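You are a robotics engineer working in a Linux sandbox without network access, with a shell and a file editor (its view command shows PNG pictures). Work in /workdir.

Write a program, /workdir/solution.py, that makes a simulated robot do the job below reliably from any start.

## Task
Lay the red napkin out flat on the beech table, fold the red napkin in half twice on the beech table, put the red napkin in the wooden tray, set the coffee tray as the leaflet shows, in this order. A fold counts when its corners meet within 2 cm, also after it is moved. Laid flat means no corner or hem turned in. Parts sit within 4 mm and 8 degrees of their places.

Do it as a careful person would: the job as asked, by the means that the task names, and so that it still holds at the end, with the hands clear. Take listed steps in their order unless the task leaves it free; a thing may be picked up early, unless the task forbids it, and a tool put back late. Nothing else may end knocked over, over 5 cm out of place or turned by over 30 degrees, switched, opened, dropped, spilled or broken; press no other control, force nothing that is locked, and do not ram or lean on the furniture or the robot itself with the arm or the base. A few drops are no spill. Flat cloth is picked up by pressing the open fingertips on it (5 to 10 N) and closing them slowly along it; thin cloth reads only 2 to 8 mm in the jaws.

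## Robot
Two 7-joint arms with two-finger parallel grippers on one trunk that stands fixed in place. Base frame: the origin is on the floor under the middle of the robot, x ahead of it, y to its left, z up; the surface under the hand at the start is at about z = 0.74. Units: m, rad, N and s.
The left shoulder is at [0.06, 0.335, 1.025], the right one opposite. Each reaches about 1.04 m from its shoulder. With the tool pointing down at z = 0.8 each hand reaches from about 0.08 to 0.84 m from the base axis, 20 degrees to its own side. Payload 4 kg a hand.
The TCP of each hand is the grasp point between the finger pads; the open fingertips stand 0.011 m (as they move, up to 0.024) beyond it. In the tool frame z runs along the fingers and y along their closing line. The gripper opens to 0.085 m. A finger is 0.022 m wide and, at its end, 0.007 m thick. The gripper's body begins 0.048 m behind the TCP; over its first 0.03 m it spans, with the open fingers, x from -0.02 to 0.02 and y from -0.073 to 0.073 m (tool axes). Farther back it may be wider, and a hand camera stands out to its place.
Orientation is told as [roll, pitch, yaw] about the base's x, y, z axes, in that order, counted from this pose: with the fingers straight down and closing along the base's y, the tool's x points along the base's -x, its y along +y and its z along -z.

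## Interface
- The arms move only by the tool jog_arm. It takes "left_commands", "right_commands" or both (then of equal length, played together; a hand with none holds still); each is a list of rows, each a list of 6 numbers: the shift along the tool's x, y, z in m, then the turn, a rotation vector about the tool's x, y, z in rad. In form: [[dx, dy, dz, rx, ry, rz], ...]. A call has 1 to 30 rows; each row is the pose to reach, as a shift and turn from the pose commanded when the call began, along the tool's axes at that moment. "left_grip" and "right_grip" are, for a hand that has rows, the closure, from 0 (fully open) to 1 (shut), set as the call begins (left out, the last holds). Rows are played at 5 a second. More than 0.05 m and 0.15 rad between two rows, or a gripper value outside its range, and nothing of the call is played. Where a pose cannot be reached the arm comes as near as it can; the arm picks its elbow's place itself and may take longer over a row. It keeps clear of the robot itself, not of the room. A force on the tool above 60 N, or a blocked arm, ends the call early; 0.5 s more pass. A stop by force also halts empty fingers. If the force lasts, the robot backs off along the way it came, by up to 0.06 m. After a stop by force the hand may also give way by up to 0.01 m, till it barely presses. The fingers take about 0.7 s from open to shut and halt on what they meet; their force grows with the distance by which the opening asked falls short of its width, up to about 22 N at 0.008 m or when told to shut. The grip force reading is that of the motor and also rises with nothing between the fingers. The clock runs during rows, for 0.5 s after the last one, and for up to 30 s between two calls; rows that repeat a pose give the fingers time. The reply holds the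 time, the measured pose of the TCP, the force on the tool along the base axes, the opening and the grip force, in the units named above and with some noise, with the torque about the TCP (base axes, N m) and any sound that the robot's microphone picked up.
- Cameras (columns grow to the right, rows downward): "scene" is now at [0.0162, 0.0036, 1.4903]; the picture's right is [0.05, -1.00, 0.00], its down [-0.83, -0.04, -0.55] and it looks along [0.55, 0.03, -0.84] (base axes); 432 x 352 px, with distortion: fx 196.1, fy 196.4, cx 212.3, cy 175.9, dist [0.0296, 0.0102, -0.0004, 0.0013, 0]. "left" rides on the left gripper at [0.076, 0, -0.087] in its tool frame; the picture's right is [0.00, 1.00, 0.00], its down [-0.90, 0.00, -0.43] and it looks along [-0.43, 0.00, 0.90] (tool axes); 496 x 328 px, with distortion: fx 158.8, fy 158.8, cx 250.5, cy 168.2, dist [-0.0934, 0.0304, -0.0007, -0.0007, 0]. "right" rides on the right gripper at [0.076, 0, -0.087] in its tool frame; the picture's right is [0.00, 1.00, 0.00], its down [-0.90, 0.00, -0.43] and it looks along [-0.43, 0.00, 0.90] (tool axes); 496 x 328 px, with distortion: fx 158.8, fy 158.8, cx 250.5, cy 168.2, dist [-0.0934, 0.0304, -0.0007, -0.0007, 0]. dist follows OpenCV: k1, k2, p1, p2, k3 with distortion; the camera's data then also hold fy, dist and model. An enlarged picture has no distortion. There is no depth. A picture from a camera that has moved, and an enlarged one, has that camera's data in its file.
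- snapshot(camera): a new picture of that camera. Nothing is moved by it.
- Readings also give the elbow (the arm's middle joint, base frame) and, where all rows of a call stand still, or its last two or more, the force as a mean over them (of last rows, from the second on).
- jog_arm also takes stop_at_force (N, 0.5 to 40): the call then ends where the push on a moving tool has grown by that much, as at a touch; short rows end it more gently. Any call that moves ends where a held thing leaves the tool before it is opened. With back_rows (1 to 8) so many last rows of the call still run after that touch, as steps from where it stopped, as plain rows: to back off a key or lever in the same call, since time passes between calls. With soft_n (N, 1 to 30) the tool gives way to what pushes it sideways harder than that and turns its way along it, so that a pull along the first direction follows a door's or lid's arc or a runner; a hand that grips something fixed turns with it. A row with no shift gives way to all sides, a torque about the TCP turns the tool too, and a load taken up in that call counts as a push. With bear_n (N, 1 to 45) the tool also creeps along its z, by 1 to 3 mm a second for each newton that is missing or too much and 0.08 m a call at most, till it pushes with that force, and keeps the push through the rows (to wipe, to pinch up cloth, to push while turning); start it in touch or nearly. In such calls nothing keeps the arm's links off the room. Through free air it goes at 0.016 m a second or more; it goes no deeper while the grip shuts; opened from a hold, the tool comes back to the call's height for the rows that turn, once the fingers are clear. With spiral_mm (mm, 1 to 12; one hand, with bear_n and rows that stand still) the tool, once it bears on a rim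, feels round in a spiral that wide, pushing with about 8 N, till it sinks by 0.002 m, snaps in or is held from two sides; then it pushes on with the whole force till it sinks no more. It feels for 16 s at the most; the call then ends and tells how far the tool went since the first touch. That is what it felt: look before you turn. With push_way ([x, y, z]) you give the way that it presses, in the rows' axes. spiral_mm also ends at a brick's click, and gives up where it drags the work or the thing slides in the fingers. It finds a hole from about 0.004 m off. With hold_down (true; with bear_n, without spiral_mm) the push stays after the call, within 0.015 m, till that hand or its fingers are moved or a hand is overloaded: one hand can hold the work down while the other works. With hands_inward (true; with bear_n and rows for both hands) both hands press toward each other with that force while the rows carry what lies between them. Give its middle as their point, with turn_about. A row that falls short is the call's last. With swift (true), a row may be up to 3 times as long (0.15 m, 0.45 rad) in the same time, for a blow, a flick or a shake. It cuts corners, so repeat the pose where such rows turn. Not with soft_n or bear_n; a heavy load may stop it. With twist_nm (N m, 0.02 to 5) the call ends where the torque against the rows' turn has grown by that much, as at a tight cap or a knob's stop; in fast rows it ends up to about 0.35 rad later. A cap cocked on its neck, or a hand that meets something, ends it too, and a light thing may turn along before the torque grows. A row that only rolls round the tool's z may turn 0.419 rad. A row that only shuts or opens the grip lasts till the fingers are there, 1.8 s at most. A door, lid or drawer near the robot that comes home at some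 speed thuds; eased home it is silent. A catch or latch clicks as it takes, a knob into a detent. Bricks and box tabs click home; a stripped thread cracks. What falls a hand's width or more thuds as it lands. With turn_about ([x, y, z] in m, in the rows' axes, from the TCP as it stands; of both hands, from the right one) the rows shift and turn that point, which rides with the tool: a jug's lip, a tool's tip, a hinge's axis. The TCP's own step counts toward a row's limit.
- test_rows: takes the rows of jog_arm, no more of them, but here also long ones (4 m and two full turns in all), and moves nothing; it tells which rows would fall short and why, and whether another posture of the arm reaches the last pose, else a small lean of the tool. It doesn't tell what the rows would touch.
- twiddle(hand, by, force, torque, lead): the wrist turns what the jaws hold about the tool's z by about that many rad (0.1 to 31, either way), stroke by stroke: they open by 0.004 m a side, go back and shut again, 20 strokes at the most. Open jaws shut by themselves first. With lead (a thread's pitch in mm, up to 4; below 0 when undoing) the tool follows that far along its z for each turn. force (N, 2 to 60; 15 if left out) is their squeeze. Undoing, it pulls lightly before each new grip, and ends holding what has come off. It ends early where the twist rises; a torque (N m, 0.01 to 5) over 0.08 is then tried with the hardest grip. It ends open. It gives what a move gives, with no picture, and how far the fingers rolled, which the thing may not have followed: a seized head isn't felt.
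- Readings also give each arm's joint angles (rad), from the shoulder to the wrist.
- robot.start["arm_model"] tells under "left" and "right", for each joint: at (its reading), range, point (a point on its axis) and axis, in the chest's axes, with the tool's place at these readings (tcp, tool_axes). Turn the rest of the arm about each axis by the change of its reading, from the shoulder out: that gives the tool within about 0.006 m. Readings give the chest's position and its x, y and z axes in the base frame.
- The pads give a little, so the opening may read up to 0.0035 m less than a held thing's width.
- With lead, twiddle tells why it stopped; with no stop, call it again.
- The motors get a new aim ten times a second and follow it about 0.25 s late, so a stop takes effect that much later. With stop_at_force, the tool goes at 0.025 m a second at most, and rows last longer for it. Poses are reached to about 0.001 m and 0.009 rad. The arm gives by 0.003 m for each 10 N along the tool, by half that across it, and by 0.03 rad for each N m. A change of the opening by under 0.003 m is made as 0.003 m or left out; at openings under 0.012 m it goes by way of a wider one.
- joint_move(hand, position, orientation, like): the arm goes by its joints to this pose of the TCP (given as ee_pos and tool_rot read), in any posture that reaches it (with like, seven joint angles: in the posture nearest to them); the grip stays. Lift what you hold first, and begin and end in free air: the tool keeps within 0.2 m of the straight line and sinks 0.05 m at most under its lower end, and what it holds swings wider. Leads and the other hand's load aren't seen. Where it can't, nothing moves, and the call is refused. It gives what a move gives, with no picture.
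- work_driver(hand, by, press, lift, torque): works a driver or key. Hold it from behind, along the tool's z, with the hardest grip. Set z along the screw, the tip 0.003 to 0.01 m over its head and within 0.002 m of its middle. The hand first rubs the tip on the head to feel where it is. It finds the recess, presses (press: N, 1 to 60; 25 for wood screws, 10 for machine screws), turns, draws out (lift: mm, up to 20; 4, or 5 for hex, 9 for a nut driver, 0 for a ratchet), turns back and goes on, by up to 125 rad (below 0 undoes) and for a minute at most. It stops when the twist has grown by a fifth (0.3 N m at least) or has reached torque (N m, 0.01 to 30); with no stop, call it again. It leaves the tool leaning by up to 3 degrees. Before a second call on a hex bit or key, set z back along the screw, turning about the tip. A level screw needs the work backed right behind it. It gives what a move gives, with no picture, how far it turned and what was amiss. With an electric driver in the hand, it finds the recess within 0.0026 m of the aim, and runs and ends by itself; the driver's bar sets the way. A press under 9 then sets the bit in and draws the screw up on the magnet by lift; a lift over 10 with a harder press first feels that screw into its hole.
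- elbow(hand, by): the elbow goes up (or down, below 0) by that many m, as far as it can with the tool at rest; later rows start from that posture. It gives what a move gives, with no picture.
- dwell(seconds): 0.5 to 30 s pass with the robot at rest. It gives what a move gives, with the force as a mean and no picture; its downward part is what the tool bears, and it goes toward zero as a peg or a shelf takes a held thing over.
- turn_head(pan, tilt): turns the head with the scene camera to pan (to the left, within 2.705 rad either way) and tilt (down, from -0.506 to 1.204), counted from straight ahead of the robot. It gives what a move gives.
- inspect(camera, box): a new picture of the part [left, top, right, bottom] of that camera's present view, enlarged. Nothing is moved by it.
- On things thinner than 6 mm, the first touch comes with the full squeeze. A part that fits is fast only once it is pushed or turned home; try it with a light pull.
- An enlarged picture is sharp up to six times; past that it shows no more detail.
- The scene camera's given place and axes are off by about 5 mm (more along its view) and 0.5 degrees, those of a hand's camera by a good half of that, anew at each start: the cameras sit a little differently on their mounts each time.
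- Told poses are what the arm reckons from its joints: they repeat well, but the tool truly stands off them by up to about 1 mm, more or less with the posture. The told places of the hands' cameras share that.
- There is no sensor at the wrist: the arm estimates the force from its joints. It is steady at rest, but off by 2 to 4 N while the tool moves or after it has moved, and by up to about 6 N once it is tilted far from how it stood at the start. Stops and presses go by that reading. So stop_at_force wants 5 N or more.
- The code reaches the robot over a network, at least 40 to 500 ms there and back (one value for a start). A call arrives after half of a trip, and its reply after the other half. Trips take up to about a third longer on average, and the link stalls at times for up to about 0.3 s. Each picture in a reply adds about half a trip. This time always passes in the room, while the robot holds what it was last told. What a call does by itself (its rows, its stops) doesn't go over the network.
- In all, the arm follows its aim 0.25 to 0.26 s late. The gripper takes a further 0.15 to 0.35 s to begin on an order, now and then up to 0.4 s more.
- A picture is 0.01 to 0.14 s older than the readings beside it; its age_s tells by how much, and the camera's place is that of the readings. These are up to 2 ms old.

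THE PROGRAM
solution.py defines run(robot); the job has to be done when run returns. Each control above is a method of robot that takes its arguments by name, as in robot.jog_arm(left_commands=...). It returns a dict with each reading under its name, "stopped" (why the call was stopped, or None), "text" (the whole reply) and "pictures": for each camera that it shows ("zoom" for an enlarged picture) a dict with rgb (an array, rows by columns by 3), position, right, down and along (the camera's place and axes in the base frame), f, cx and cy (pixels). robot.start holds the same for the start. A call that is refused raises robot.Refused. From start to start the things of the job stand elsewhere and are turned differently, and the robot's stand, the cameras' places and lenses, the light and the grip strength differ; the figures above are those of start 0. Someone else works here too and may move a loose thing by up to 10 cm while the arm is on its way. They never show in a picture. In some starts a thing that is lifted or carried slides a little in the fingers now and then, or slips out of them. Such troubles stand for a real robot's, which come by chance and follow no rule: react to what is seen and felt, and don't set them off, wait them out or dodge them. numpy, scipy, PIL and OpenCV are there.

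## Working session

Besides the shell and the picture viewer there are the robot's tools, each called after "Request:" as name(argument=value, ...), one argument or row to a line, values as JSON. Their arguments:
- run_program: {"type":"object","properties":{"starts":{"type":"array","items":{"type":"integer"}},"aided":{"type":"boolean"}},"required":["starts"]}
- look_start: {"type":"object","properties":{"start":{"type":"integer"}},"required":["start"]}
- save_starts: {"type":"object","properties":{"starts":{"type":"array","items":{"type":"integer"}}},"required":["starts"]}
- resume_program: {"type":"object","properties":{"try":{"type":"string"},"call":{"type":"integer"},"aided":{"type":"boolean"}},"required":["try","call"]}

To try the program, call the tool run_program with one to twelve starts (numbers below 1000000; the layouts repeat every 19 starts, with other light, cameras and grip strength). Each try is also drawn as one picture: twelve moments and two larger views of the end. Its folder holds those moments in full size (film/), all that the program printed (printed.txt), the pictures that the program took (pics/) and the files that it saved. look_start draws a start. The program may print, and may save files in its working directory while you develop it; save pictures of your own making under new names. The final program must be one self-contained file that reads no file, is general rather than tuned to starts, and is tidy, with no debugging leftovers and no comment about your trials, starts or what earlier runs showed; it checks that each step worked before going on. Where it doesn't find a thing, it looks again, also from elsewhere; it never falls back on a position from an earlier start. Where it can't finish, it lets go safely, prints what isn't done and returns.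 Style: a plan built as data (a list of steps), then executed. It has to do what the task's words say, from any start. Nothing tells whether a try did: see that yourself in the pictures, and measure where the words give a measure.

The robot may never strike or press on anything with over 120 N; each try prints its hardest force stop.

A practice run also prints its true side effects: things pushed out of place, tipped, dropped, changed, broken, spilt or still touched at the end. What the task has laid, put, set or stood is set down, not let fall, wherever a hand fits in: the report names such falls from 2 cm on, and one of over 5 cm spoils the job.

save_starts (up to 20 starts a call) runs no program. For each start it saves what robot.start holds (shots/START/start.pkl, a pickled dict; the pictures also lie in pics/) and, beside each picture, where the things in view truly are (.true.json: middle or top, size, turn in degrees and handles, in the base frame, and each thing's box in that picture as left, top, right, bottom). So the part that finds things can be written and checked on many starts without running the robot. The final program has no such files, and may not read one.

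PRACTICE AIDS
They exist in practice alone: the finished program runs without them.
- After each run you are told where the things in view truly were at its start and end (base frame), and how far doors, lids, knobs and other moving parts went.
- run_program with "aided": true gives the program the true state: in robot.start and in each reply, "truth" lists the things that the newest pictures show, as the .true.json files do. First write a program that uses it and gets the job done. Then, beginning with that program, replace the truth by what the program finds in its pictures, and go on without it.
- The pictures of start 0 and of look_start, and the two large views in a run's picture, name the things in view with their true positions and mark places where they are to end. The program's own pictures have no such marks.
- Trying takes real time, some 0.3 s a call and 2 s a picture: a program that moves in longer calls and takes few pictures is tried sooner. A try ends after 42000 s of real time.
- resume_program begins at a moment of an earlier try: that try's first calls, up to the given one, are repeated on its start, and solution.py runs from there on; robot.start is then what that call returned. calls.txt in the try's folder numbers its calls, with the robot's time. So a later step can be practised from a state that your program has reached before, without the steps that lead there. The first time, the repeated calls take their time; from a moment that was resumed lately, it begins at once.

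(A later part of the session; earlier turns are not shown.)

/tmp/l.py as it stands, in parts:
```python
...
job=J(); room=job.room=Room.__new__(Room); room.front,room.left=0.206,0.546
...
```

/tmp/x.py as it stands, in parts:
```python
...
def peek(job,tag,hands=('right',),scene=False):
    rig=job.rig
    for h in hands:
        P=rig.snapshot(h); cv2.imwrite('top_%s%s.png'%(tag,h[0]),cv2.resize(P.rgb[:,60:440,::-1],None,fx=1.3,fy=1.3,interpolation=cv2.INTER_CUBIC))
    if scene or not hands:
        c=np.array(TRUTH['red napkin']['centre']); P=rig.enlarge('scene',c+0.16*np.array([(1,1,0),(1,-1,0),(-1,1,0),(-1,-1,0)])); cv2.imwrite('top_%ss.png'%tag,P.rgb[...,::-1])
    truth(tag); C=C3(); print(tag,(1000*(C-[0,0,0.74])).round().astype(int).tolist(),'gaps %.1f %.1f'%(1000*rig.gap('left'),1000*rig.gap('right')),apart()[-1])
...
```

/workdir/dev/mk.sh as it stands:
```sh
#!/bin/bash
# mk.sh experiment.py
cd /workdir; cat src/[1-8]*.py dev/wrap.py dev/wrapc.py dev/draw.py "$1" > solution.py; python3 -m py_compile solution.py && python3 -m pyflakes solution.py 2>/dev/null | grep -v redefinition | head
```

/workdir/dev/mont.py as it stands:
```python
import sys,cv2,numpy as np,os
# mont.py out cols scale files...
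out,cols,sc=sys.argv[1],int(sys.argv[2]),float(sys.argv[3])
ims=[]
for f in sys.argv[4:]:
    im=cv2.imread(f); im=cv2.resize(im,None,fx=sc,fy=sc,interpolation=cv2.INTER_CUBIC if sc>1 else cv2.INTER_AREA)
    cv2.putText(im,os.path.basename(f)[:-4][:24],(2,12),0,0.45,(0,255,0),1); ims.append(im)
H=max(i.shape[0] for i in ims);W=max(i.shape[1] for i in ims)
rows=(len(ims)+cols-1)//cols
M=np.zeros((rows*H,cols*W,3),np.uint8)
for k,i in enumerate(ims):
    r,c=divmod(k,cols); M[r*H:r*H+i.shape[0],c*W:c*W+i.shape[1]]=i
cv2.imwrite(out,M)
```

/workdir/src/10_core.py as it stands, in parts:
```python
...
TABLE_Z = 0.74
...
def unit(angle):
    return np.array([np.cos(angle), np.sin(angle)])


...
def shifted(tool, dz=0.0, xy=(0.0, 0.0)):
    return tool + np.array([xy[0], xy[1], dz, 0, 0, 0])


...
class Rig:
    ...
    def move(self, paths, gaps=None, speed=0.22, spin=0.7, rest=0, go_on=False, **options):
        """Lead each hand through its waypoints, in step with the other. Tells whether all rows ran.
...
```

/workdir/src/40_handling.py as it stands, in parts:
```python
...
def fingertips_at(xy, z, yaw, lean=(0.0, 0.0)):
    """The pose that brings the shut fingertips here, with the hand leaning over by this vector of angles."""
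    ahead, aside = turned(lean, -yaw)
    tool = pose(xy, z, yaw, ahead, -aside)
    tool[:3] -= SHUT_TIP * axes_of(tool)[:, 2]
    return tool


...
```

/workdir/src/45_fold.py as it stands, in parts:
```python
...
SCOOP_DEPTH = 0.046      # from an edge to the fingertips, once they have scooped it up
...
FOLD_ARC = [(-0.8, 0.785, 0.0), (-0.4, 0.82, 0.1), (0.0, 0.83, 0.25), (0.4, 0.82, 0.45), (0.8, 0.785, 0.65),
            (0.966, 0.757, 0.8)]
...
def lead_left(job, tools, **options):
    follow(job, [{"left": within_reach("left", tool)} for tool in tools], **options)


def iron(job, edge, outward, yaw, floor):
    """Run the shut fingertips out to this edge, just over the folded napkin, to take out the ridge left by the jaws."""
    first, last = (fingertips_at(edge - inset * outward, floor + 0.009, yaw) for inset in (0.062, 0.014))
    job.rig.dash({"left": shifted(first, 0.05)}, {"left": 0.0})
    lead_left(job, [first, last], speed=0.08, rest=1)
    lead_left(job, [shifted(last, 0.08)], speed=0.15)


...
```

```bash
cd /workdir; cat src/55_coffee.py; cat dev/wrapc.py dev/ec.py
```

```text
# ---------------------------------------------------------------- finding the coffee things

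PART_TRAYS = ("crockery tray", "coffee tray")
SEATS = {"cup": ("saucer", 0.005), "lid": ("dish", 0.023)}   # what these stand on, and how high above its foot

# Upright cylinders that cover each part: how far along the part's x, the radius and the height.
HULLS = {"saucer": [(0, 0.046, 0.020)], "cup": [(0, 0.0285, 0.055), (0.037, 0.009, 0.050)],
         "tumbler": [(0, 0.025, 0.072)], "dish": [(0, 0.027, 0.027)],
         "lid": [(0, 0.0275, 0.018), (0, 0.018, 0.028), (0, 0.007, 0.046)],
         "bottle": [(0, 0.015, 0.060), (0, 0.008, 0.080)]}


def hand_points(gap):
    """Points on the outside of the fingers, the hand's body and its camera, in the tool's axes."""
    finger = ((0, 0), (0.008, 0), (0.008, 0.015), (0.011, 0.03), (0.022, 0.04), (0.031, 0.05), (0.033, 0.075))
    return np.array([(x, sense * (gap / 2 + out), fingertip(gap) - back)
                     for out, back in finger for sense in (1, -1) for x in (-0.012, 0, 0.012)]
                    + [(x, y, -0.065) for x in (-0.03, 0.03, 0.065, 0.10) for y in (-0.025, 0, 0.025)]
                    + [(x, y, z) for x in (-0.045, 0.045) for y in (-0.045, 0.045) for z in (-0.12, -0.2)])


def cylinders(parts):
    """Rows of x, y, top and radius."""
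    return [(*part.place((along, 0, height)), radius) for part in parts for along, radius, height in HULLS[part.name]]


def obstacles(job, name):
    return cylinders(part for part in job.parts.values() if part.name != name)


def strain(job, tool, outline, posts):
    """How ill a pose suits the right arm: not at all if it is within reach and the outline clears these cylinders."""
    reach = wrist_reach("right", tool)
    points = tool[:3] + outline @ axes_of(tool).T
    xy, z = points[:, :2], points[:, 2]
    things = job.room.things
    room = np.min([things["leaflet"].outside_by(xy) + 0.3 * (z - TABLE_Z) - 0.01]
                  + [np.maximum(np.abs(things[tray].outside_by(xy)), z - FLOOR_Z) for tray in PART_TRAYS]
                  + [np.maximum(length(xy - (x, y)) - radius, z - top) for x, y, top, radius in posts])
    beyond = max(WRIST_NEAREST + 0.005 - reach, reach - 0.68, 0.28 - length(wrist_of(tool)[:2]), 0)
    return (beyond / 0.015) ** 2 + (max(0.015 - room, 0) / 0.012) ** 2 + 3 * (not yaw_allowed("right", tool))


def stand_over(job, xy, z):
    """Hold the right hand's camera nearly over this place, at a yaw that suits the arm."""
    rig = job.rig
    now = rig.aim["right"]

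    def cost(tool):
        near_leaflet = job.room.things["leaflet"].outside_by(hand_discs(tool)[:2]).min()
        return (50 * max(wrist_reach("right", tool) - 0.66, 0) + 3 * (not yaw_allowed("right", tool))
                + 30 * max(0.03 - near_leaflet, 0) + 0.1 * abs(tool[5] - now[5]))

    tool = min((pose(xy + 0.05 * unit(yaw), z, yaw) for yaw in np.radians(np.arange(-300, 1, 30))), key=cost)
    rig.dash({"right": [shifted(now, max(0.90 - now[2], 0)), leaned_into_reach("right", tool)]}, {"right": FULL_GAP})


def floor_under(job, name, xy):
    """The height of a part's foot if it stands here."""
    base, rise = SEATS.get(name, (None, 0))
    if base in job.parts and length(job.parts[base].foot[:2] - xy) < 0.015:
        return job.parts[base].foot[2] + rise
    on_tray = min(job.room.things[tray].outside_by(xy) for tray in PART_TRAYS) < 0.005
    return FLOOR_Z if on_tray else TABLE_Z


def look_over(job, xy):
    """Note where the parts that are not yet set stand about this place. Returns those that show."""
    stand_over(job, xy, 0.98)
    view = View(job.rig.snapshot("right"), 0.8)
    for name in job.parts_set:
        view.blank(job.parts[name].bounds(0.002))
    feet = at_height(xy + lattice(np.eye(2) * 0.003, 60), FLOOR_Z)
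    found = parts_in(view, feet, set(SHAPES) - set(job.parts_set))
    for name, part in found.items():
        part.axes = upright(job.parts[name].turn if name in job.parts else job.room.things["crockery tray"].yaw)
    job.parts.update(found)
    return found


def close_view(job, part, margin=0.015):
    return View(job.rig.enlarge("right", part.bounds(margin)), 1.2)


def look_closely(job, rough):
    """The part's exact pose, from two pictures taken near where it is thought to be, or None."""
    rig, name = job.rig, rough.name
    stand_over(job, rough.foot[:2], 0.91)
    views = [close_view(job, rough, 0.025)]
    rig.dash({"right": shifted(rig.aim["right"], xy=-0.07 * unit(rig.aim["right"][5]))})
    views.append(close_view(job, rough, 0.025))
    foot = at_height(rough.foot[:2], floor_under(job, name, rough.foot[:2]))
    part = Part(name, foot, upright(rough.turn)).fitted(views, 0.012)
    leaning = part.fitted(views, 0.001, free=5)
    if leaning.tilt > np.radians(5) and leaning.score > part.score + 0.03:
        part = leaning
    if part.score < part.shape.least:
        return None
    if part.shape.period:
        part = part.with_marks_found(views)
    job.parts[name] = part
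    return part


def find_part(job, name):
    """Look for a part on the crockery tray, then where it was last, then all round."""
    crockery, tray = (job.room.things[tray].centre for tray in PART_TRAYS)
    last = [job.parts[name].foot[:2]] if name in job.parts else []
    around = [centre + (0, aside) for centre in (crockery, tray) for aside in (0.18, -0.18)]
    for xy in (crockery, *last, tray, crockery + (0.12, 0), *around):
        found = look_over(job, xy)
        part = look_closely(job, found[name]) if name in found else None
        if part:
            return part
    raise StepFailed(f"the {name} is not to be seen")


def track_coffee_tray(job):
    """Bring the copper tray's place up to date if its rim shows elsewhere. Tells whether it shows at all."""
    things = job.room.things
    tray, score = tray_in(View(job.rig.snapshot("right"), 0.8), things["coffee tray"], 0.11)
    if score > 0.55 and length(tray.corners() - things["coffee tray"].corners()).max() > 0.012:
        things["coffee tray"] = tray
    return score > 0.55


def rings_in(picture, tray):
    """The rings that show, each as its place on the tray and its pixel."""
    found = [(local, ring_in(picture, tray.place(local), radius, 0.014)) for local, radius in RINGS.values()]
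    return [(local, picture.project(at_height(xy, FLOOR_Z))) for local, xy in found if xy is not None]


def gauge_camera(job):
    """See the copper tray's rings from three sides. That tells where the tray is and how the right camera sits."""
    rig, things = job.rig, job.room.things
    for _ in range(3):
        sightings = []
        for yaw in (-np.pi / 2, -np.pi, -0.3):
            rig.dash({"right": pose(things["coffee tray"].centre + 0.04 * unit(yaw), 0.93, yaw)})
            track_coffee_tray(job)
            tray = things["coffee tray"]
            picture = rig.enlarge("right", at_height(tray.corners(), FLOOR_Z))
            if len(rings_in(picture, tray)) < 3 <= len(rings_in(picture, Box(tray.centre, tray.yaw + np.pi, tray.size))):
                tray.yaw += np.pi
            sightings += [(picture, *ring) for ring in rings_in(picture, tray)]

        def misfit(guess):
            box = Box(guess[:2], guess[2], tray.size)
            off = [picture.corrected(guess[3:]).project(at_height(box.place(local), FLOOR_Z)) - pixel
                   for picture, local, pixel in sightings]
            return np.concatenate([np.ravel(off) / 0.4, guess[3:6] / 0.003, guess[6:] / 0.005])

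        if len(sightings) >= 9:
            fit = least_squares(misfit, [*tray.centre, tray.yaw, *np.zeros(6)], x_scale=0.001)
            if fit.fun[:-6].std() < 2:
                things["coffee tray"] = Box(fit.x[:2], fit.x[2], tray.size)
                rig.camera_error["right"] = fit.x[3:]
                return
    raise StepFailed("the rings on the coffee tray are not to be seen")


# ---------------------------------------------------------------- setting the coffee tray

# For each part: its width in the jaws, the opening to come with, the radius and the height of the point to take it
# by, how far the tool leans outward there, and into how many ways to grip it a full turn is divided.
HOLDS = {"saucer": (0.003, 0.014, 0.0456, 0.0203, 0.68, 48), "cup": (0.057, 0.073, 0.0, 0.040, 0.0, 48),
         "tumbler": (0.048, 0.064, 0.0, 0.055, 0.0, 10), "dish": (0.054, 0.067, 0.0, 0.022, 0.0, 48),
         "lid": (0.0124, 0.030, 0.0, 0.040, 0.0, 24), "bottle": (0.030, 0.042, 0.0, 0.047, 0.0, 48)}
FINGER_OVERLAP = 0.010   # how far the fingertips go past that point


class Grip:
    """A way to hold a part: the tool's pose in the part's own axes."""

    def __init__(self, name, yaw, pitch):
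        self.width, self.opening, radius, height, lean, _ = HOLDS[name]
        self.yaw, self.pitch = yaw, pitch
        straight = axes_of(pose((0, 0), 0, yaw, roll=-lean))
        self.axes = straight @ Rotation.from_rotvec((0, pitch, 0)).as_matrix()
        self.position = (at_height(radius * unit(yaw + np.pi / 2), height)
                         + (FINGER_OVERLAP - fingertip(self.width)) * self.axes[:, 2])
        self.way_out = -straight[:, 2] * (SHAPES[name].height - height + FINGER_OVERLAP + 0.015)

    def tool(self, part, clear=False):
        """The tool's pose on the part, or just clear of it."""
        tool = pose_from(part.place(self.position + clear * self.way_out), part.axes @ self.axes, 0.0)
        middle = middle_yaw("right", wrist_of(tool))
        tool[5] = middle + wrap(tool[5] - middle)
        return tool

    def held(self, name, tool):
        """The part's pose while the tool holds it."""
        axes = axes_of(tool) @ self.axes.T
        return Part(name, tool[:3] - axes @ self.position, axes)

    def holds(self, gap):
        return gap > max(self.width - 0.008, 0.001)


def place_of(job, name):
    """The pose that the leaflet gives a part."""
    tray = job.room.things["coffee tray"]
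    if name in SEATS:
        base, rise = SEATS[name]
        return Part(name, job.parts[base].place((0, 0, rise)), upright(tray.yaw))
    return Part(name, at_height(tray.place(RINGS[name][0]), FLOOR_Z), upright(tray.yaw))


def choose_grip(job, part, goal):
    """The grip that suits both places best, and how much a plain round part is to be turned from its old lie."""
    _, opening, _, _, lean, ways = HOLDS[part.name]
    yaws, outline = 2 * np.pi * np.arange(ways) / ways, hand_points(opening)
    twists = wrap(yaws[None, :] - yaws[:, None])
    posts = {where: obstacles(job, part.name) + cylinders([where])[1:] * (part.name == "cup") for where in (part, goal)}
    options = []
    for pitch in [0.0] if lean else np.linspace(-0.3, 0.3, 7):
        grips = [Grip(part.name, yaw, pitch) for yaw in yaws]
        here, there = (np.array([strain(job, grip.tool(where), outline, posts[where]) for grip in grips])
                       for where in (part, goal))
        costs = here[:, None] + there + (100 if part.shape.period else 1) * np.abs(twists) + 0.5 * abs(pitch)
        costs += 0.02 * np.abs([grip.tool(part)[5] + 1.0 for grip in grips])[:, None]
        first, last = np.unravel_index(np.argmin(costs), costs.shape)
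        options.append((costs[first, last], grips[first], twists[first, last]))
    return min(options, key=lambda option: option[0])[1:]


def pick_up(job, part, grip):
    """Close the jaws on the part, if it is still there. Tells whether they hold it."""
    rig, clear = job.rig, grip.tool(part, clear=True)
    rig.dash({"right": shifted(clear, max(0.90 - clear[2], 0.0))}, {"right": grip.opening})
    rig.move({"right": clear}, speed=0.15, rest=1)
    seen = part.fitted([close_view(job, part)], 0.008)
    if seen.score < 0.6 * part.shape.least or length(seen.foot - part.foot) > 0.004:
        return False
    if rig.move({"right": grip.tool(part)}, speed=0.025, rest=1, stop_at_force=8):
        rig.stay(["right"], gap=max(grip.width - 0.012, 0.0), rows=3)
        if grip.holds(rig.gap("right")) and rig.gap("right") < grip.width + 0.006:
            return True
        rig.stay(["right"], gap=grip.opening)
    rig.move({"right": clear}, speed=0.08)
    return False


def carry(job, part, grip, places):
    """Carry the part over these tool places, as low as is safe. Tells whether it is still held."""
    rig, start, posts = job.rig, job.rig.aim["right"], obstacles(job, part.name)
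    load = Part(part.name, (0, 0, 0), np.eye(3)).bounds(0.016 if part.name == "cup" else 0.0)
    outline = np.concatenate([hand_points(grip.width), (load - grip.position) @ grip.axes])

    def route(z):
        return [shifted(tool, z - tool[2]) for tool in (start, *places)]

    def worst(z):
        return max(strain(job, tool, outline, posts)
                   for first, last in itertools.pairwise(route(z)) for tool in np.linspace(first, last, 12))

    lowest = max(tool[2] for tool in places) + 0.03
    height = min(lowest + np.arange(0, 0.1, 0.01), key=lambda z: worst(z) + z)
    rig.move({"right": route(height)[:1]}, speed=0.08)
    if grip.holds(rig.gap("right")):
        rig.move({"right": route(height)[1:2]}, speed=0.15, spin=0.6, rest=1)
    job.parts[part.name] = grip.held(part.name, rig.aim["right"])
    return grip.holds(rig.gap("right"))


def sight_place(job, name):
    """Look at the ring or the part that this part is to stand on. Tells whether it is where it was thought."""
    rig, tray, goal = job.rig, job.room.things["coffee tray"], place_of(job, name)
    if name in SEATS:
        base = job.parts[SEATS[name][0]]
        seen = base.fitted([close_view(job, base)], 0.010)
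        xy = seen.foot[:2] if seen.score > 0.6 * base.shape.least else None
    else:
        xy = ring_in(rig.enlarge("right", goal.bounds(0.015)), goal.foot[:2], RINGS[name][1], 0.014)
    if xy is None:
        return False
    shift = xy - goal.foot[:2]
    if length(shift) > 0.002:
        tray.centre += shift
        for other in job.parts_set:
            job.parts[other].foot[:2] += shift
    return True


def put_down(job, part, grip, twist):
    """Carry the part to its place, stand it there and let go."""
    rig = job.rig

    def goal():
        place = place_of(job, part.name)
        return Part(part.name, place.foot, place.axes @ upright(twist))

    for _ in range(3):
        tool = grip.tool(goal())
        if not carry(job, part, grip, [shifted(tool, xy=0.055 * unit(tool[5])), tool]):
            return
        if sight_place(job, part.name):
            break
        rig.move({"right": shifted(rig.aim["right"], 0.06)}, speed=0.12, rest=1)
        track_coffee_tray(job)
    tool = grip.tool(goal())
    rig.move({"right": [shifted(tool, rig.aim["right"][2] - tool[2]), shifted(tool, 0.022)]}, speed=0.12, rest=1)
    if rig.move({"right": shifted(tool, 0.005)}, speed=0.025, stop_at_force=6):
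        rig.move({"right": shifted(tool, -0.001)}, speed=0.008, rest=1, stop_at_force=6)
    job.parts[part.name] = grip.held(part.name, rig.aim["right"])
    rig.stay(["right"], gap=grip.opening, rows=2)
    clear = grip.tool(job.parts[part.name], clear=True)
    if not rig.move({"right": clear}, speed=0.06):
        rig.move({"right": clear}, speed=0.06)


def sits_at(part, goal, slack=1.0):
    """Whether a part stands at its place, with room to spare for the camera's error."""
    turn = wrap(part.turn - goal.turn, part.shape.period) if part.shape.period else 0.0
    return (length(part.foot - goal.foot) < 0.0025 * slack and abs(turn) < np.radians(5) * slack
            and part.tilt < np.radians(5) * slack)


def set_part(job, name):
    """Bring one part to its place on the coffee tray, and see that it stands there."""
    job.park(["left"])
    part = None
    for attempt in range(6):
        part = part or find_part(job, name)
        grip, twist = choose_grip(job, part, place_of(job, name))
        if pick_up(job, part, grip):
            put_down(job, part, grip, twist)
        part = look_closely(job, job.parts[name])
        if part and sits_at(part, place_of(job, name), 1.0 + 0.12 * attempt):
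            job.parts_set.append(name)
            return
    raise StepFailed(f"the {name} would not stand at its place")

# ---- coffee logging
FULL={'saucer':'coffee saucer','cup':'guest cup','tumbler':'small water tumbler','dish':'brass sweet dish','lid':'domed dish lid','bottle':'lemon cologne bottle'}
def true_foot(k):
    t=TRUTH.get(FULL[k])
    if not t: return None
    y=np.radians(t['yaw']); return np.r_[t['centre'][:2]-0.010*unit(y)*(k=="cup"),t['foot_top_z'][0]],y,t['tilt']
def vs_truth(p):
    t=true_foot(p.name); o='%s sc%.2f tilt%.0f'%(p.name,p.score,np.degrees(p.tilt))
    if t is None: return o+' at %s turn %.0f'%(r3(p.foot,4),np.degrees(p.turn))
    return o+' err%s turn%+.0f Ttilt%s'%(r3(1000*(p.foot-t[0]),1),np.degrees(wrap(p.turn-t[1])),t[2])
def true_tray():
    t=TRUTH.get('copper coffee tray'); return t and Box(t['centre'][:2],np.radians(t['yaw']),(0.25,0.15))
_QUIET=[0]
def _wrap(name,after):
    f=globals()[name]
    def g(*a,**k):
        o=f(*a,**k); after(o,*a); return o
    globals()[name]=g
_fitted=Part.fitted
def fitted(self,views,reach,free=2):
    o=_fitted(self,views,reach,free)
    if reach!=0.002: log('  fit',len(views),free,vs_truth(o))
    return o
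Part.fitted=fitted
_marks=Part.with_marks_found
def marks(self,views):
    o=_marks(self,views); log('  marks %.2f'%getattr(self,'mark_score',-1),vs_truth(o)); return o
Part.with_marks_found=marks
_wrap('look_over',lambda o,job,xy: log('OVER',r3(xy),[vs_truth(p) for p in o.values()]))
_wrap('look_closely',lambda o,job,r: log('CLOSE',r.name,o and vs_truth(o),o and 'goal off %s'%r3(1000*(o.foot-place_of(job,r.name).foot),1)))
_wrap('choose_grip',lambda o,job,p,g: log('GRIP',p.name,'yaw',round(np.degrees(o[0].yaw)),'pitch',r3(o[0].pitch),'twist',r3(o[1])))
_wrap('pick_up',lambda o,job,p,g: log('PICK',p.name,o,job.rig.gap('right')))
def _tray(job):
    b=job.room.things['coffee tray']; t=true_tray(); return t and (r3(1000*(b.centre-t.centre),1),round(np.degrees(b.yaw-t.yaw),1))
_wrap('gauge_camera',lambda o,job: log('GAUGE',r3(1000*job.rig.camera_error['right'],1),_tray(job)))
_wrap('track_coffee_tray',lambda o,job: log('TRACK',o,_tray(job)))
_wrap('ring_in',lambda o,P,xy,r,reach: log('  ring',r,None if o is None else r3(1000*(o-xy),1)))
def _sight(o,job,name):
    p=job.parts[name]; log('SIGHT',name,o,_tray(job)); 
    if IN_HAND:
        v=close_view(job,p); log('  inhand expected',vs_truth(p),'score there %.2f'%p.shape.match(p.foot[None],p.axes[None],[v])[0]); p.fitted([v],0.003,5)
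_wrap('sight_place',_sight)
IN_HAND=True
def verdict():
    t=true_tray()
    for k in FULL:
        f=true_foot(k)
        if f and t:
            ring=RINGS[SEATS.get(k,(k,))[0]][0]
            print(k,r3(1000*(t.local(f[0][:2])-ring),1),f[0][2],round(np.degrees(wrap(f[1]-t.yaw))),f[2],end='; ')
SPREADS=5
def run(robot):
    job=Job(Spy(robot))
    try:
        survey(job); job.park_left_hand(); gauge_camera(job)
        for name in ("saucer","cup","tumbler","dish","lid","bottle"):
            log('=====',name); set_part(job,name)
    except StepFailed as e: print(e); log(e)
    except Exception: log(_tb.format_exc()); print(_tb.format_exc()[-300:])
    stand_over(job,job.room.things['coffee tray'].centre,0.98); job.rig.snapshot('right'); verdict()
```

```bash
cd /workdir; for r in 019 020 022 023; do echo "== $r"; cat runs/${r}_start33/printed.txt | cut -c1-220 | head -30; ls runs/${r}_start33 | tr '\n' ' '; done; sed -n '/^def body/,$p' runs/020_start33/solution.py
```

```text
== 019
B [[325, -135, 8], [318, -138, 4], [283, 148, 2], [283, 147, 1]] gaps 2.3 20.1 288
C [[326, -25, 111], [307, -27, 108], [283, 148, 2], [283, 147, 1]] gaps 2.3 20.1 178
D [[325, 88, 48], [303, 92, 49], [283, 149, 2], [283, 147, 1]] gaps 2.3 20.1 74
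E [[299, 115, 38], [292, 119, 45], [283, 149, 2], [283, 147, 1]] gaps 50.5 20.1 37
F [[297, 137, 10], [291, 149, 7], [283, 149, 2], [283, 147, 1]] gaps 50.5 20.1 18
G [[297, 137, 10], [291, 149, 7], [283, 149, 2], [283, 147, 1]] gaps 50.5 20.1 18
calls.txt film film.png log.txt pics printed.txt solution.py top_Bl.png top_Cl.png top_Cs.png top_Dl.png top_El.png top_Fl.png top_Gl.png top_Gs.png == 020
I1 [[289, 149, 3], [288, 154, 2], [283, 149, 2], [283, 148, 1]] gaps 0.0 20.1 7
I2 [[289, 149, 3], [288, 154, 2], [283, 149, 2], [283, 148, 1]] gaps 0.0 20.1 7
I3 [[290, 149, 3], [288, 154, 2], [283, 149, 2], [283, 147, 1]] gaps 0.0 20.1 8
T1 [[284, 146, 4], [282, 154, 2], [279, 149, 2], [279, 147, 1]] gaps 7.9 20.1 8
T2 [[276, 129, 48], [284, 126, 24], [299, 92, 21], [308, 92, 17]] gaps 2.6 20.1 48
T3 [[317, 469, 7], [328, 486, 6], [314, 483, 6], [378, 471, 6]] gaps 2.6 20.1 65
T4 [[316, 467, 7], [328, 484, 6], [314, 481, 6], [377, 468, 6]] gaps 53.5 20.1 64
calls.txt film film.png log.txt pics printed.txt solution.py top_01.png top_I1l.png top_I2l.png top_I3l.png top_T1l.png top_T2s.png top_T3l.png top_T4l.png == 022
^^^^^^^^^^^^^^^^^^^^^^^^^^^^
  File "solution.py", line 2091, in iron
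    rig.move({h:[fingertips_at(edge-0.062*line,z,yaw),fingertips_at(edge-0.014*line,z,yaw)]},speed=0.08,rest=1); peek(job,tag+'1',(h,))
                                                                                                                          ~~~^~~~
TypeError: unsupported operand type(s) for +: 'float' and 'str'

calls.txt film film.png log.txt pics printed.txt solution.py top_01.png == 023
fold2 [1, 10, 15, 16, 24, 25]
tray [2, 3, 12, 13, 15, 15]
end [2, 3, 11, 13, 14, 15]
calls.txt film film.png log.txt pics printed.txt solution.py top_01.png top_02.png top_03.png top_04.png top_05.png top_06.png top_07.png def body(job):
    iron(job,np.array([0.357,0.148]),Y,np.pi,'I')
    t=TRUTH['wooden tray']; way=-unit(np.pi/2+wrap(np.radians(t['yaw']),np.pi/2))
    hang(job,-Y,np.array(t['centre'][:2]),way,0.745,'T')
```

```bash
cd /workdir; sed -n '/^def setup/,$p' runs/019_start33/solution.py | tail -40; cut -c1-260 runs/019_start33/log.txt | head -40; echo; cut -c1-260 runs/022_start33/log.txt | head -50
```

```text
    rig=job.rig; g=inner+outer
    P={h:Pinch(edges[h]-outs[h]*(inner-g/2),yaws[h],g,leans[h]+0.06*outs[h]) for h in edges}
    rig.dash({h:[pose(0.7*rig.aim[h][:2]+0.3*p.spot,0.97,p.ridge),p.tool(h,0.12),p.tool(h,0.06)] for h,p in P.items()},dict.fromkeys(P,g))
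    rig.move({h:p.tool(h,0.007) for h,p in P.items()},speed=0.12); rig.stay(P,rows=4,bear_n=force)
    for k in (2,1,0): rig.move({h:shifted(rig.aim[h],xy=-outs[h]*g/6) for h in P},dict.fromkeys(P,g*k/3),speed=0.02,bear_n=force)
    return {h:edges[h]-outs[h]*inner for h in edges}
def run(robot):
    job=setup(robot)
    try: body(job)
    except Exception: log(_tb.format_exc()); print(_tb.format_exc()[-400:])
    log('END',_time.time())
def quarter(job,guess):
    cloth=look_at_napkin(job); middle,forward,leftward=axes_across(cloth)
    out=max((forward,-forward,leftward,-leftward),key=lambda v:v@guess)
    return cloth,cloth.edge_towards(middle,out),out
def hang(job,guess,centre,way,floor,tag,inner=0.046,yaw=None,back=0.0):
    rig=job.rig; cloth,edge,out=quarter(job,guess)
    yaw=np.pi/2+wrap(heading(out),np.pi) if yaw is None else yaw
    if yaw<0.8: yaw+=np.pi
    tip=scoop(job,cloth,{'left':edge},{'left':out},{'left':yaw},{'left':np.zeros(2)},inner=inner)['left']; peek(job,tag+'1',('left',))
    follow(job,[{'left':fingertips_at(tip-b*out,z,yaw)} for b,z in((0.02,0.80),(0.06,0.875))],speed=0.15,rest=1); peek(job,tag+'2',())
    yaw+=wrap(heading(way)-heading(out))
    follow(job,[{'left':within_reach('left',fingertips_at(centre+a*way,z,yaw))} for a,z in((-0.16,0.875),(-0.15,0.85),(-0.08,0.815),(-0.02,0.785),(0.025,floor+0.007))],speed=0.12,spin=0.5,rest=1)
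    peek(job,tag+'3',('left',))
    rig.stay(['left'],rows=2,bear_n=4)
    for gap in (0.018,0.036,0.054): rig.move({'left':shifted(rig.aim['left'],xy=(0.009-back)*way)},{'left':gap},speed=0.025,go_on=True,bear_n=4)
    rig.move({'left':shifted(rig.aim['left'],0.1)},speed=0.12,go_on=True); peek(job,tag+'4',('left',))
def body(job):
    rig=job.rig
    L,R,line,w=strip(); yaw=heading(w)+np.pi; h='left'
    tip=scoop(job,None,{h:R+0.074*w},{h:-line},{h:yaw},{h:np.zeros(2)})[h]; peek(job,'B',(h,))
    half=length(L-R)/2-0.046
    def one(s,z,lean): return {h:fingertips_at(tip+(half+s)*line,z,yaw,lean*line)}
    follow(job,[one(-0.08,0.785,0),one(-0.04,0.82,0.1),one(0,0.83,0.25)],speed=0.12,rest=1); peek(job,'C',(h,),True)
    follow(job,[one(0.04,0.82,0.45),one(0.08,0.785,0.65),one(0.098,0.757,0.8)],speed=0.12,rest=1); peek(job,'D',(h,))
    up=np.append(-line*np.cos(0.8),np.sin(0.8))
    for g in (0.025,0.05): rig.move({h:shifted(rig.aim[h],0.0125*up[2],0.0125*up[:2])},{h:g},speed=0.03,go_on=True)
    peek(job,'E',(h,))
    rig.move({h:[shifted(rig.aim[h],0.003,line*0.04)]},speed=0.06,go_on=True); peek(job,'F',(h,))
    rig.move({h:[shifted(rig.aim[h],0.08,line*0.01)]},speed=0.15,go_on=True); peek(job,'G',(h,),True)
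START 1798682385.946799
#1 snapshot scene
#2 jog_ 10 {'swift': True,'left_grip': 0.36} t 145.1  L [.36,-.133,.82] [-.06,0,-3.14] F[-1.0,-2.0,1.0] gap 0.0541 q[1.6,1.1,1.2,1.4,-1.0,1.4,-.3]
#3 jog_ 3 {} t 146.3  L [.36,-.132,.767] [-.06,0,-3.14] F[-1.0,0,1.0] gap 0.0541 q[1.6,1.2,1.2,1.4,-1.1,1.3,-.3]
#4 jog_ 4 {'bear_n': 7} t 147.6  L [.36,-.133,.762] [-.06,0,-3.14] F[-1.0,1.0,2.0] gap 0.0541 q[1.6,1.2,1.2,1.4,-1.1,1.3,-.3]
#5 jog_ 3 {'bear_n': 7,'left_grip': 0.58} t 148.8  L [.361,-.125,.764] [-.05,0,-3.14] F[-1.0,-2.0,5.0] gap 0.037 q[1.6,1.2,1.2,1.4,-1.1,1.3,-.3]
#6 jog_ 3 {'bear_n': 7,'left_grip': 0.79} t 150.4  L [.361,-.115,.765] [-.06,0,-3.13] F[-1.0,0,8.0] gap 0.0165 q[1.6,1.2,1.2,1.5,-1.1,1.3,-.3]
#7 jog_ 3 {'bear_n': 7,'left_grip': 1.0} t 152.1  L [.361,-.106,.765] [-.06,0,-3.13] F[0,-1.0,6.0] gap 0.0023 q[1.6,1.2,1.2,1.5,-1.1,1.2,-.2]
#8 snapshot left
TRUE B 0.45 0.769 [[.325,-.135,.748],[.318,-.138,.744],[.283,.148,.742],[.283,.147,.741]] [1,7,285,286,287,288]
#9 jog_ 9 {} t 154.6  L [.358,.005,.851] [.24,0,-3.13] F[-1.0,1.0,1.0] gap 0.0023 q[1.5,.8,1.3,2.0,-1.2,1.1,.3]
#10 snapshot left
#11 inspect scene
TRUE C 0.31 0.852 [[.326,-.025,.851],[.307,-.027,.848],[.283,.148,.742],[.283,.147,.741]] [1,19,175,176,177,178]
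#12 jog_ 8 {} t 157.0  L [.356,.114,.771] [.79,0,-3.13] F[-1.0,0,1.0] gap 0.0023 q[.5,1.0,.7,2.4,-1.6,1.4,1.6]
#13 snapshot left
TRUE D 0.27 0.789 [[.325,.088,.788],[.303,.092,.789],[.283,.149,.742],[.283,.147,.741]] [2,22,58,60,72,74]
#14 jog_ 3 {'left_grip': 0.71} t 158.2  L [.356,.105,.78] [.79,0,-3.13] F[-2.0,1.0,-1.0] gap 0.0257 q[.5,1.0,.7,2.4,-1.6,1.4,1.6]
#15 jog_ 3 {'left_grip': 0.41} t 159.4  L [.356,.097,.789] [.79,0,-3.13] F[-3.0,1.0,-1.0] gap 0.0505 q[.6,.9,.7,2.4,-1.6,1.4,1.5]
#16 snapshot left
TRUE E 0.27 0.785 [[.299,.115,.778],[.292,.119,.785],[.283,.149,.742],[.283,.147,.741]] [2,8,29,31,35,37]
#17 jog_ 4 {} t 160.8  L [.356,.137,.792] [.79,0,-3.13] F[-3.0,0,-1.0] gap 0.0505 q[.5,.9,.8,2.4,-1.5,1.4,1.6]
#18 snapshot left
TRUE F 0.27 0.764 [[.297,.137,.75],[.291,.149,.747],[.283,.149,.742],[.283,.147,.741]] [2,8,8,13,17,18]
#19 jog_ 3 {} t 162.1  L [.356,.147,.872] [.79,0,-3.13] F[-1.0,2.0,2.0] gap 0.0505 q[.5,.7,.9,2.4,-1.3,1.4,1.4]
#20 snapshot left
#21 inspect scene
TRUE G 0.27 0.764 [[.297,.137,.75],[.291,.149,.747],[.283,.149,.742],[.283,.147,.741]] [2,8,8,13,17,18]
END 1798682742.9690983

START 1798686184.5755684
#1 snapshot scene
#2 jog_ 4 {'swift': True} t 143.3  L [.42,.4,1.03] [0,0,1.57] F[-2.0,2.0,1.0] gap 0.0201 q[.2,.2,.5,1.7,-.1,1.3,1.9] R [.421,-.42,1.031] [-.01,0,-1.57] F[0,2.0,1.0] gap 0.0201 q[-1.2,.5,-1.4,1.7,.5,1.4,1.3]
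#3 join 0 {'hand': 'left','position': [.42,.4,1.05],'orientation': [0,0,1.5707963267948966]} t 146.6  L [.42,.4,1.05] [0,0,1.57] F[-1.0,-1.0,1.0] gap 0.0201 q[-.6,.2,-.4,1.7,.1,1.3,1.7]
#4 inspect scene
LOOK 01 call 4 t 146.6 area 0.503 hem 0.96 sides [.149,.294,.147,.293] bulge 0.003 blunt [1,3,3,-1] corners [([.428,.148],.93,0),([.281,.148],.92,0),([.285,-.146],.88,1),([.431,-.146],.92,1)]
TRUE 01 0.52 0.751 [[.286,-.15,.741],[.286,-.15,.743],[.283,.146,.742],[.283,.145,.741]] [0,1,295,295,296,296]
TAKE {'left': ('fold',[.356,-.127],181,.054)}
#5 jog_ 10 {'swift': True,'left_grip': 0.36} t 150.9  L [.358,-.13,.866] [-.06,0,-3.12] F[-2.0,-1.0,1.0] gap 0.0541 q[1.2,.8,.3,1.3,-.2,1.1,-.9]
#6 snapshot left
  like 0.99
NEAR True {'left': [-2.0,-3.0]}
#7 jog_ 5 {} t 152.7  L [.356,-.133,.768] [-.06,0,-3.12] F[-1.0,0,3.0] gap 0.0541 q[1.2,.9,.3,1.4,-.2,.9,-.9]
#8 jog_ 4 {'bear_n': 7} t 154.0  L [.356,-.132,.763] [-.06,0,-3.12] F[-1.0,-1.0,2.0] gap 0.0541 q[1.2,.9,.3,1.4,-.2,.9,-.9]
#9 jog_ 3 {'bear_n': 7,'left_grip': 0.58} t 155.2  L [.356,-.125,.764] [-.05,0,-3.12] F[-1.0,-2.0,5.0] gap 0.0363 q[1.2,.9,.3,1.4,-.2,.9,-.9]
#10 jog_ 3 {'bear_n': 7,'left_grip': 0.79} t 156.8  L [.356,-.117,.765] [-.05,0,-3.12] F[1.0,-3.0,8.0] gap 0.0185 q[1.2,.9,.3,1.5,-.2,.9,-.8]
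#11 jog_ 3 {'bear_n': 7,'left_grip': 1.0} t 158.0  L [.356,-.107,.765] [-.06,0,-3.12] F[-1.0,-4.0,6.0] gap 0.0056 q[1.1,.9,.3,1.5,-.2,.8,-.8]
#12 jog_ 16 {} t 161.9  L [.352,.114,.772] [.8,0,-3.14] F[-1.0,4.0,3.0] gap 0.0036 q[-.7,1.2,-.9,2.3,-.6,0,.7]
#13 jog_ 3 {'left_grip': 0.71} t 163.1  L [.352,.106,.78] [.8,0,-3.14] F[-1.0,2.0,2.0] gap 0.0257 q[-.6,1.1,-.9,2.4,-.6,0,.7]
#14 jog_ 3 {'left_grip': 0.41} t 164.2  L [.352,.097,.789] [.8,0,-3.14] F[1.0,2.0,1.0] gap 0.0505 q[-.6,1.1,-1.0,2.4,-.6,0,.6]
#15 jog_ 4 {} t 165.6  L [.35,.136,.793] [.8,0,-3.14] F[-2.0,-1.0,.0] gap 0.0505 q[-.7,1.1,-.9,2.4,-.6,.1,.7]
#16 jog_ 3 {} t 166.8  L [.352,.147,.872] [.79,0,-3.13] F[-2.0,2.0,1.0] gap 0.0505 q[-.8,.8,-.9,2.3,-.6,.4,.6]
#17 jog_ 3 {'swift': True,'left_grip': 1.0} t 169.4  L [.352,.084,.832] [0,0,-3.13] F[-1.0,1.0,.0] gap 0.0 q[.7,.5,0,2.0,0,.6,-.7]
#18 jog_ 8 {} t 171.7  L [.351,.132,.771] [0,0,-3.13] F[0,0,1.0] gap 0.0 q[.6,.6,0,2.2,0,.4,-.6]
Traceback (most recent call last):
  File "solution.py",line 2069,in run
    try: body(job)
         ~~~~^^^^^
  File "solution.py",line 2096,in body
    fold_again(job); print('fold2',apart())
    ~~~~~~~~~~^^^^^
  File "solution.py",line 1315,in fold_again
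    iron(job,crease + (radius + SCOOP_DEPTH) * line,line,yaw,TABLE_Z)
    ~~~~^^^^^^^^^^^^^^^^^^^^^^^^^^^^^^^^^^^^^^^^^^^^^^^^^^^^^^^^^^^^^^^^^
  File "solution.py",line 2091,in iron
    rig.move({h:[fingertips_at(edge-.062*line,z,yaw),fingertips_at(edge-.014*line,z,yaw)]},speed=0.08,rest=1); peek(job,tag+'1',(h,))
                                                                                                                          ~~~^~~~
TypeError: unsupported operand type(s) for +: 'float' and 'str'

END 1798686491.3630826
```

```bash
cd /workdir; python3 dev/mont.py /tmp/m.png 4 0.8 runs/019_start33/top_{Bl,Cl,Cs,Dl,El,Fl,Gl,Gs}.png
```

```text
(no output)
```

View /tmp/m.png

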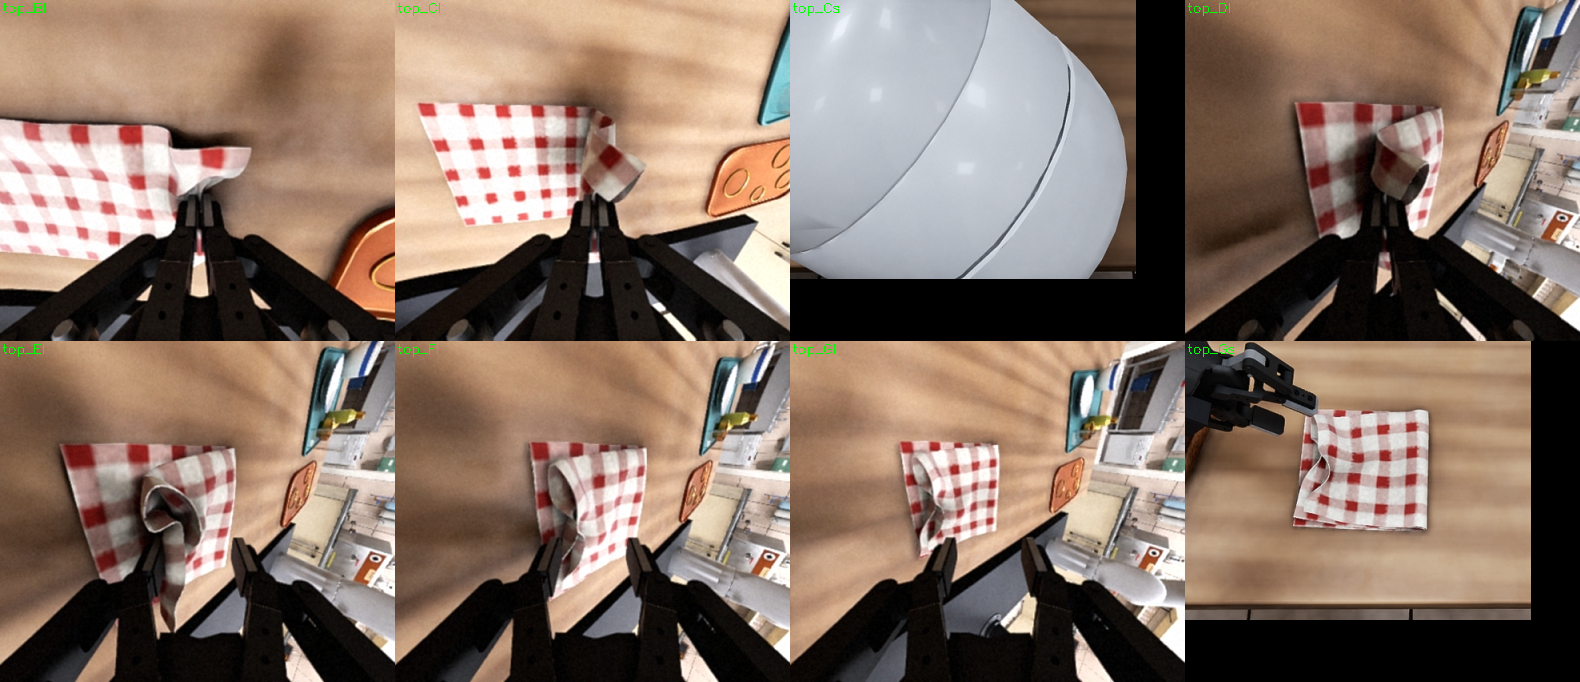

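```bash
cd /workdir; tail -22 runs/022_start33/calls.txt | cut -c1-150
cat > dev/x1.py <<'EOF'
def body(job):
    rig=job.rig; h='left'; line=unit(np.pi/2+0.015); yaw=np.pi+0.015
    rig.aim[h][5]=np.pi
    peek(job,'B',(h,))
    tips=np.array([0.356,-0.107]); radius=0.1015; crease=tips+radius*line
    P=[fingertips_at(crease + part * radius * line, z, yaw, lean * line) for part, z, lean in FOLD_ARC]
    lead_left(job,P[:3],speed=0.12,rest=1); peek(job,'C',(h,))
    lead_left(job,P[3:],speed=0.12,rest=1); peek(job,'D',(h,))
    lean=0.8
    for gap in (0.025, 0.05):
        rig.move({"left": shifted(rig.aim["left"], 0.0125 * np.sin(lean), -0.0125 * np.cos(lean) * line)}, {"left": gap}, speed=0.03, go_on=True)
    peek(job,'E',(h,))
    rig.move({"left": shifted(rig.aim["left"], 0.003, 0.04 * line)}, speed=0.06, go_on=True); peek(job,'F',(h,))
    rig.move({"left": shifted(rig.aim["left"], 0.08, 0.01 * line)}, speed=0.15, go_on=True); peek(job,'G',(h,))
    iron(job, crease + (radius + SCOOP_DEPTH) * line, line, yaw, TABLE_Z); peek(job,'H',(h,))
EOF
cat dev/x0.py dev/x1.py > /tmp/x.py; dev/mk.sh /tmp/x.py
```

```text
82 137.9 s jog_arm
83 139.8 s jog_arm
84 141.7 s jog_arm
85 141.8 s inspect
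86 141.9 s snapshot
87 143.3 s jog_arm
88 146.6 s joint_move
89 146.6 s inspect
90 150.9 s jog_arm
91 151.1 s snapshot
92 152.7 s jog_arm
93 154.0 s jog_arm
94 155.2 s jog_arm
95 156.8 s jog_arm
96 158.0 s jog_arm
97 161.9 s jog_arm
98 163.1 s jog_arm
99 164.2 s jog_arm
100 165.6 s jog_arm
101 166.8 s jog_arm
102 169.4 s jog_arm
103 171.7 s jog_arm
```

Request:
resume_program(
  try="022_start33",
  call=96,
  aided=true,
)

```text
start 33: the program ran to its end; ended at 174 s after 17 calls; force stops 0; side effects: guest basket was pushed out of place; picture: runs/025_start33/film.png
truly, at the start (base frame, m): red napkin middle [0.363, -0.114, 0.758], its own corners [[0.373, -0.104, 0.741], [0.487, -0.116, 0.742], [0.338, -0.164, 0.773], [0.219, -0.091, 0.741]], 27% lying open; beech table top [0.6, -0.07, 0.74], turned -90.0 degrees; wooden tray inside top [0.376, 0.291, 0.745], turned -103.0 degrees; copper coffee tray middle [0.303, -0.367, 0.745], turned -84.0 degrees; coffee saucer middle [0.543, -0.323, 0.754], turned -75.0 degrees; small water tumbler middle [0.443, -0.32, 0.78], turned -75.0 degrees; brass sweet dish middle [0.468, -0.398, 0.757], turned -75.0 degrees; lemon cologne bottle middle [0.502, -0.451, 0.784], turned -75.0 degrees; guest cup middle [0.618, -0.442, 0.772], turned -17.0 degrees; domed dish lid middle [0.498, -0.513, 0.767], turned -75.0 degrees; crockery tray middle [0.526, -0.402, 0.744], turned -75.0 degrees; coffee tray leaflet middle [0.737, -0.135, 0.873], turned -81.0 degrees; wooden tray middle [0.376, 0.291, 0.754], turned -103.0 degrees
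truly, at the end (base frame, m): red napkin middle [0.349, 0.074, 0.743], its own corners [[0.281, 0.13, 0.747], [0.277, 0.131, 0.742], [0.283, 0.155, 0.742], [0.283, 0.153, 0.741]], 28% lying open; beech table top [0.6, -0.07, 0.74], turned -90.0 degrees; wooden tray inside top [0.375, 0.388, 0.745], turned -103.0 degrees; copper coffee tray middle [0.303, -0.367, 0.745], turned -84.0 degrees; coffee saucer middle [0.543, -0.323, 0.754], turned -75.0 degrees; small water tumbler middle [0.443, -0.32, 0.78], turned -75.0 degrees; brass sweet dish middle [0.468, -0.398, 0.757], turned -75.0 degrees; lemon cologne bottle middle [0.502, -0.451, 0.784], turned -75.0 degrees; guest cup middle [0.618, -0.442, 0.772], turned -17.0 degrees; domed dish lid middle [0.498, -0.513, 0.767], turned -75.0 degrees; wooden tray middle [0.375, 0.388, 0.754], turned -103.0 degrees; crockery tray middle [0.526, -0.402, 0.744], turned -75.0 degrees
B [[297, -140, 1], [301, -140, 1], [283, 148, 2], [283, 147, 1]] gaps 5.6 20.1 288
C [[308, -44, 84], [306, -41, 88], [283, 154, 2], [283, 153, 1]] gaps 3.6 20.1 199
D [[292, 66, 34], [296, 67, 35], [283, 154, 2], [283, 153, 1]] gaps 3.6 20.1 88
E [[280, 85, 34], [281, 113, 33], [283, 154, 2], [283, 153, 1]] gaps 50.5 20.1 69
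F [[279, 119, 10], [280, 128, 3], [283, 155, 2], [283, 153, 1]] gaps 50.5 20.1 36
G [[279, 119, 10], [280, 128, 3], [283, 155, 2], [283, 153, 1]] gaps 50.5 20.1 36
H [[281, 130, 7], [277, 131, 2], [283, 155, 2], [283, 153, 1]] gaps 0.0 20.1 25
```

```bash
cd /workdir; python3 dev/mont.py /tmp/m.png 4 0.8 runs/025_start33/top_{B,C,D,E,F,G,H}l.png
```

```text
(no output)
```

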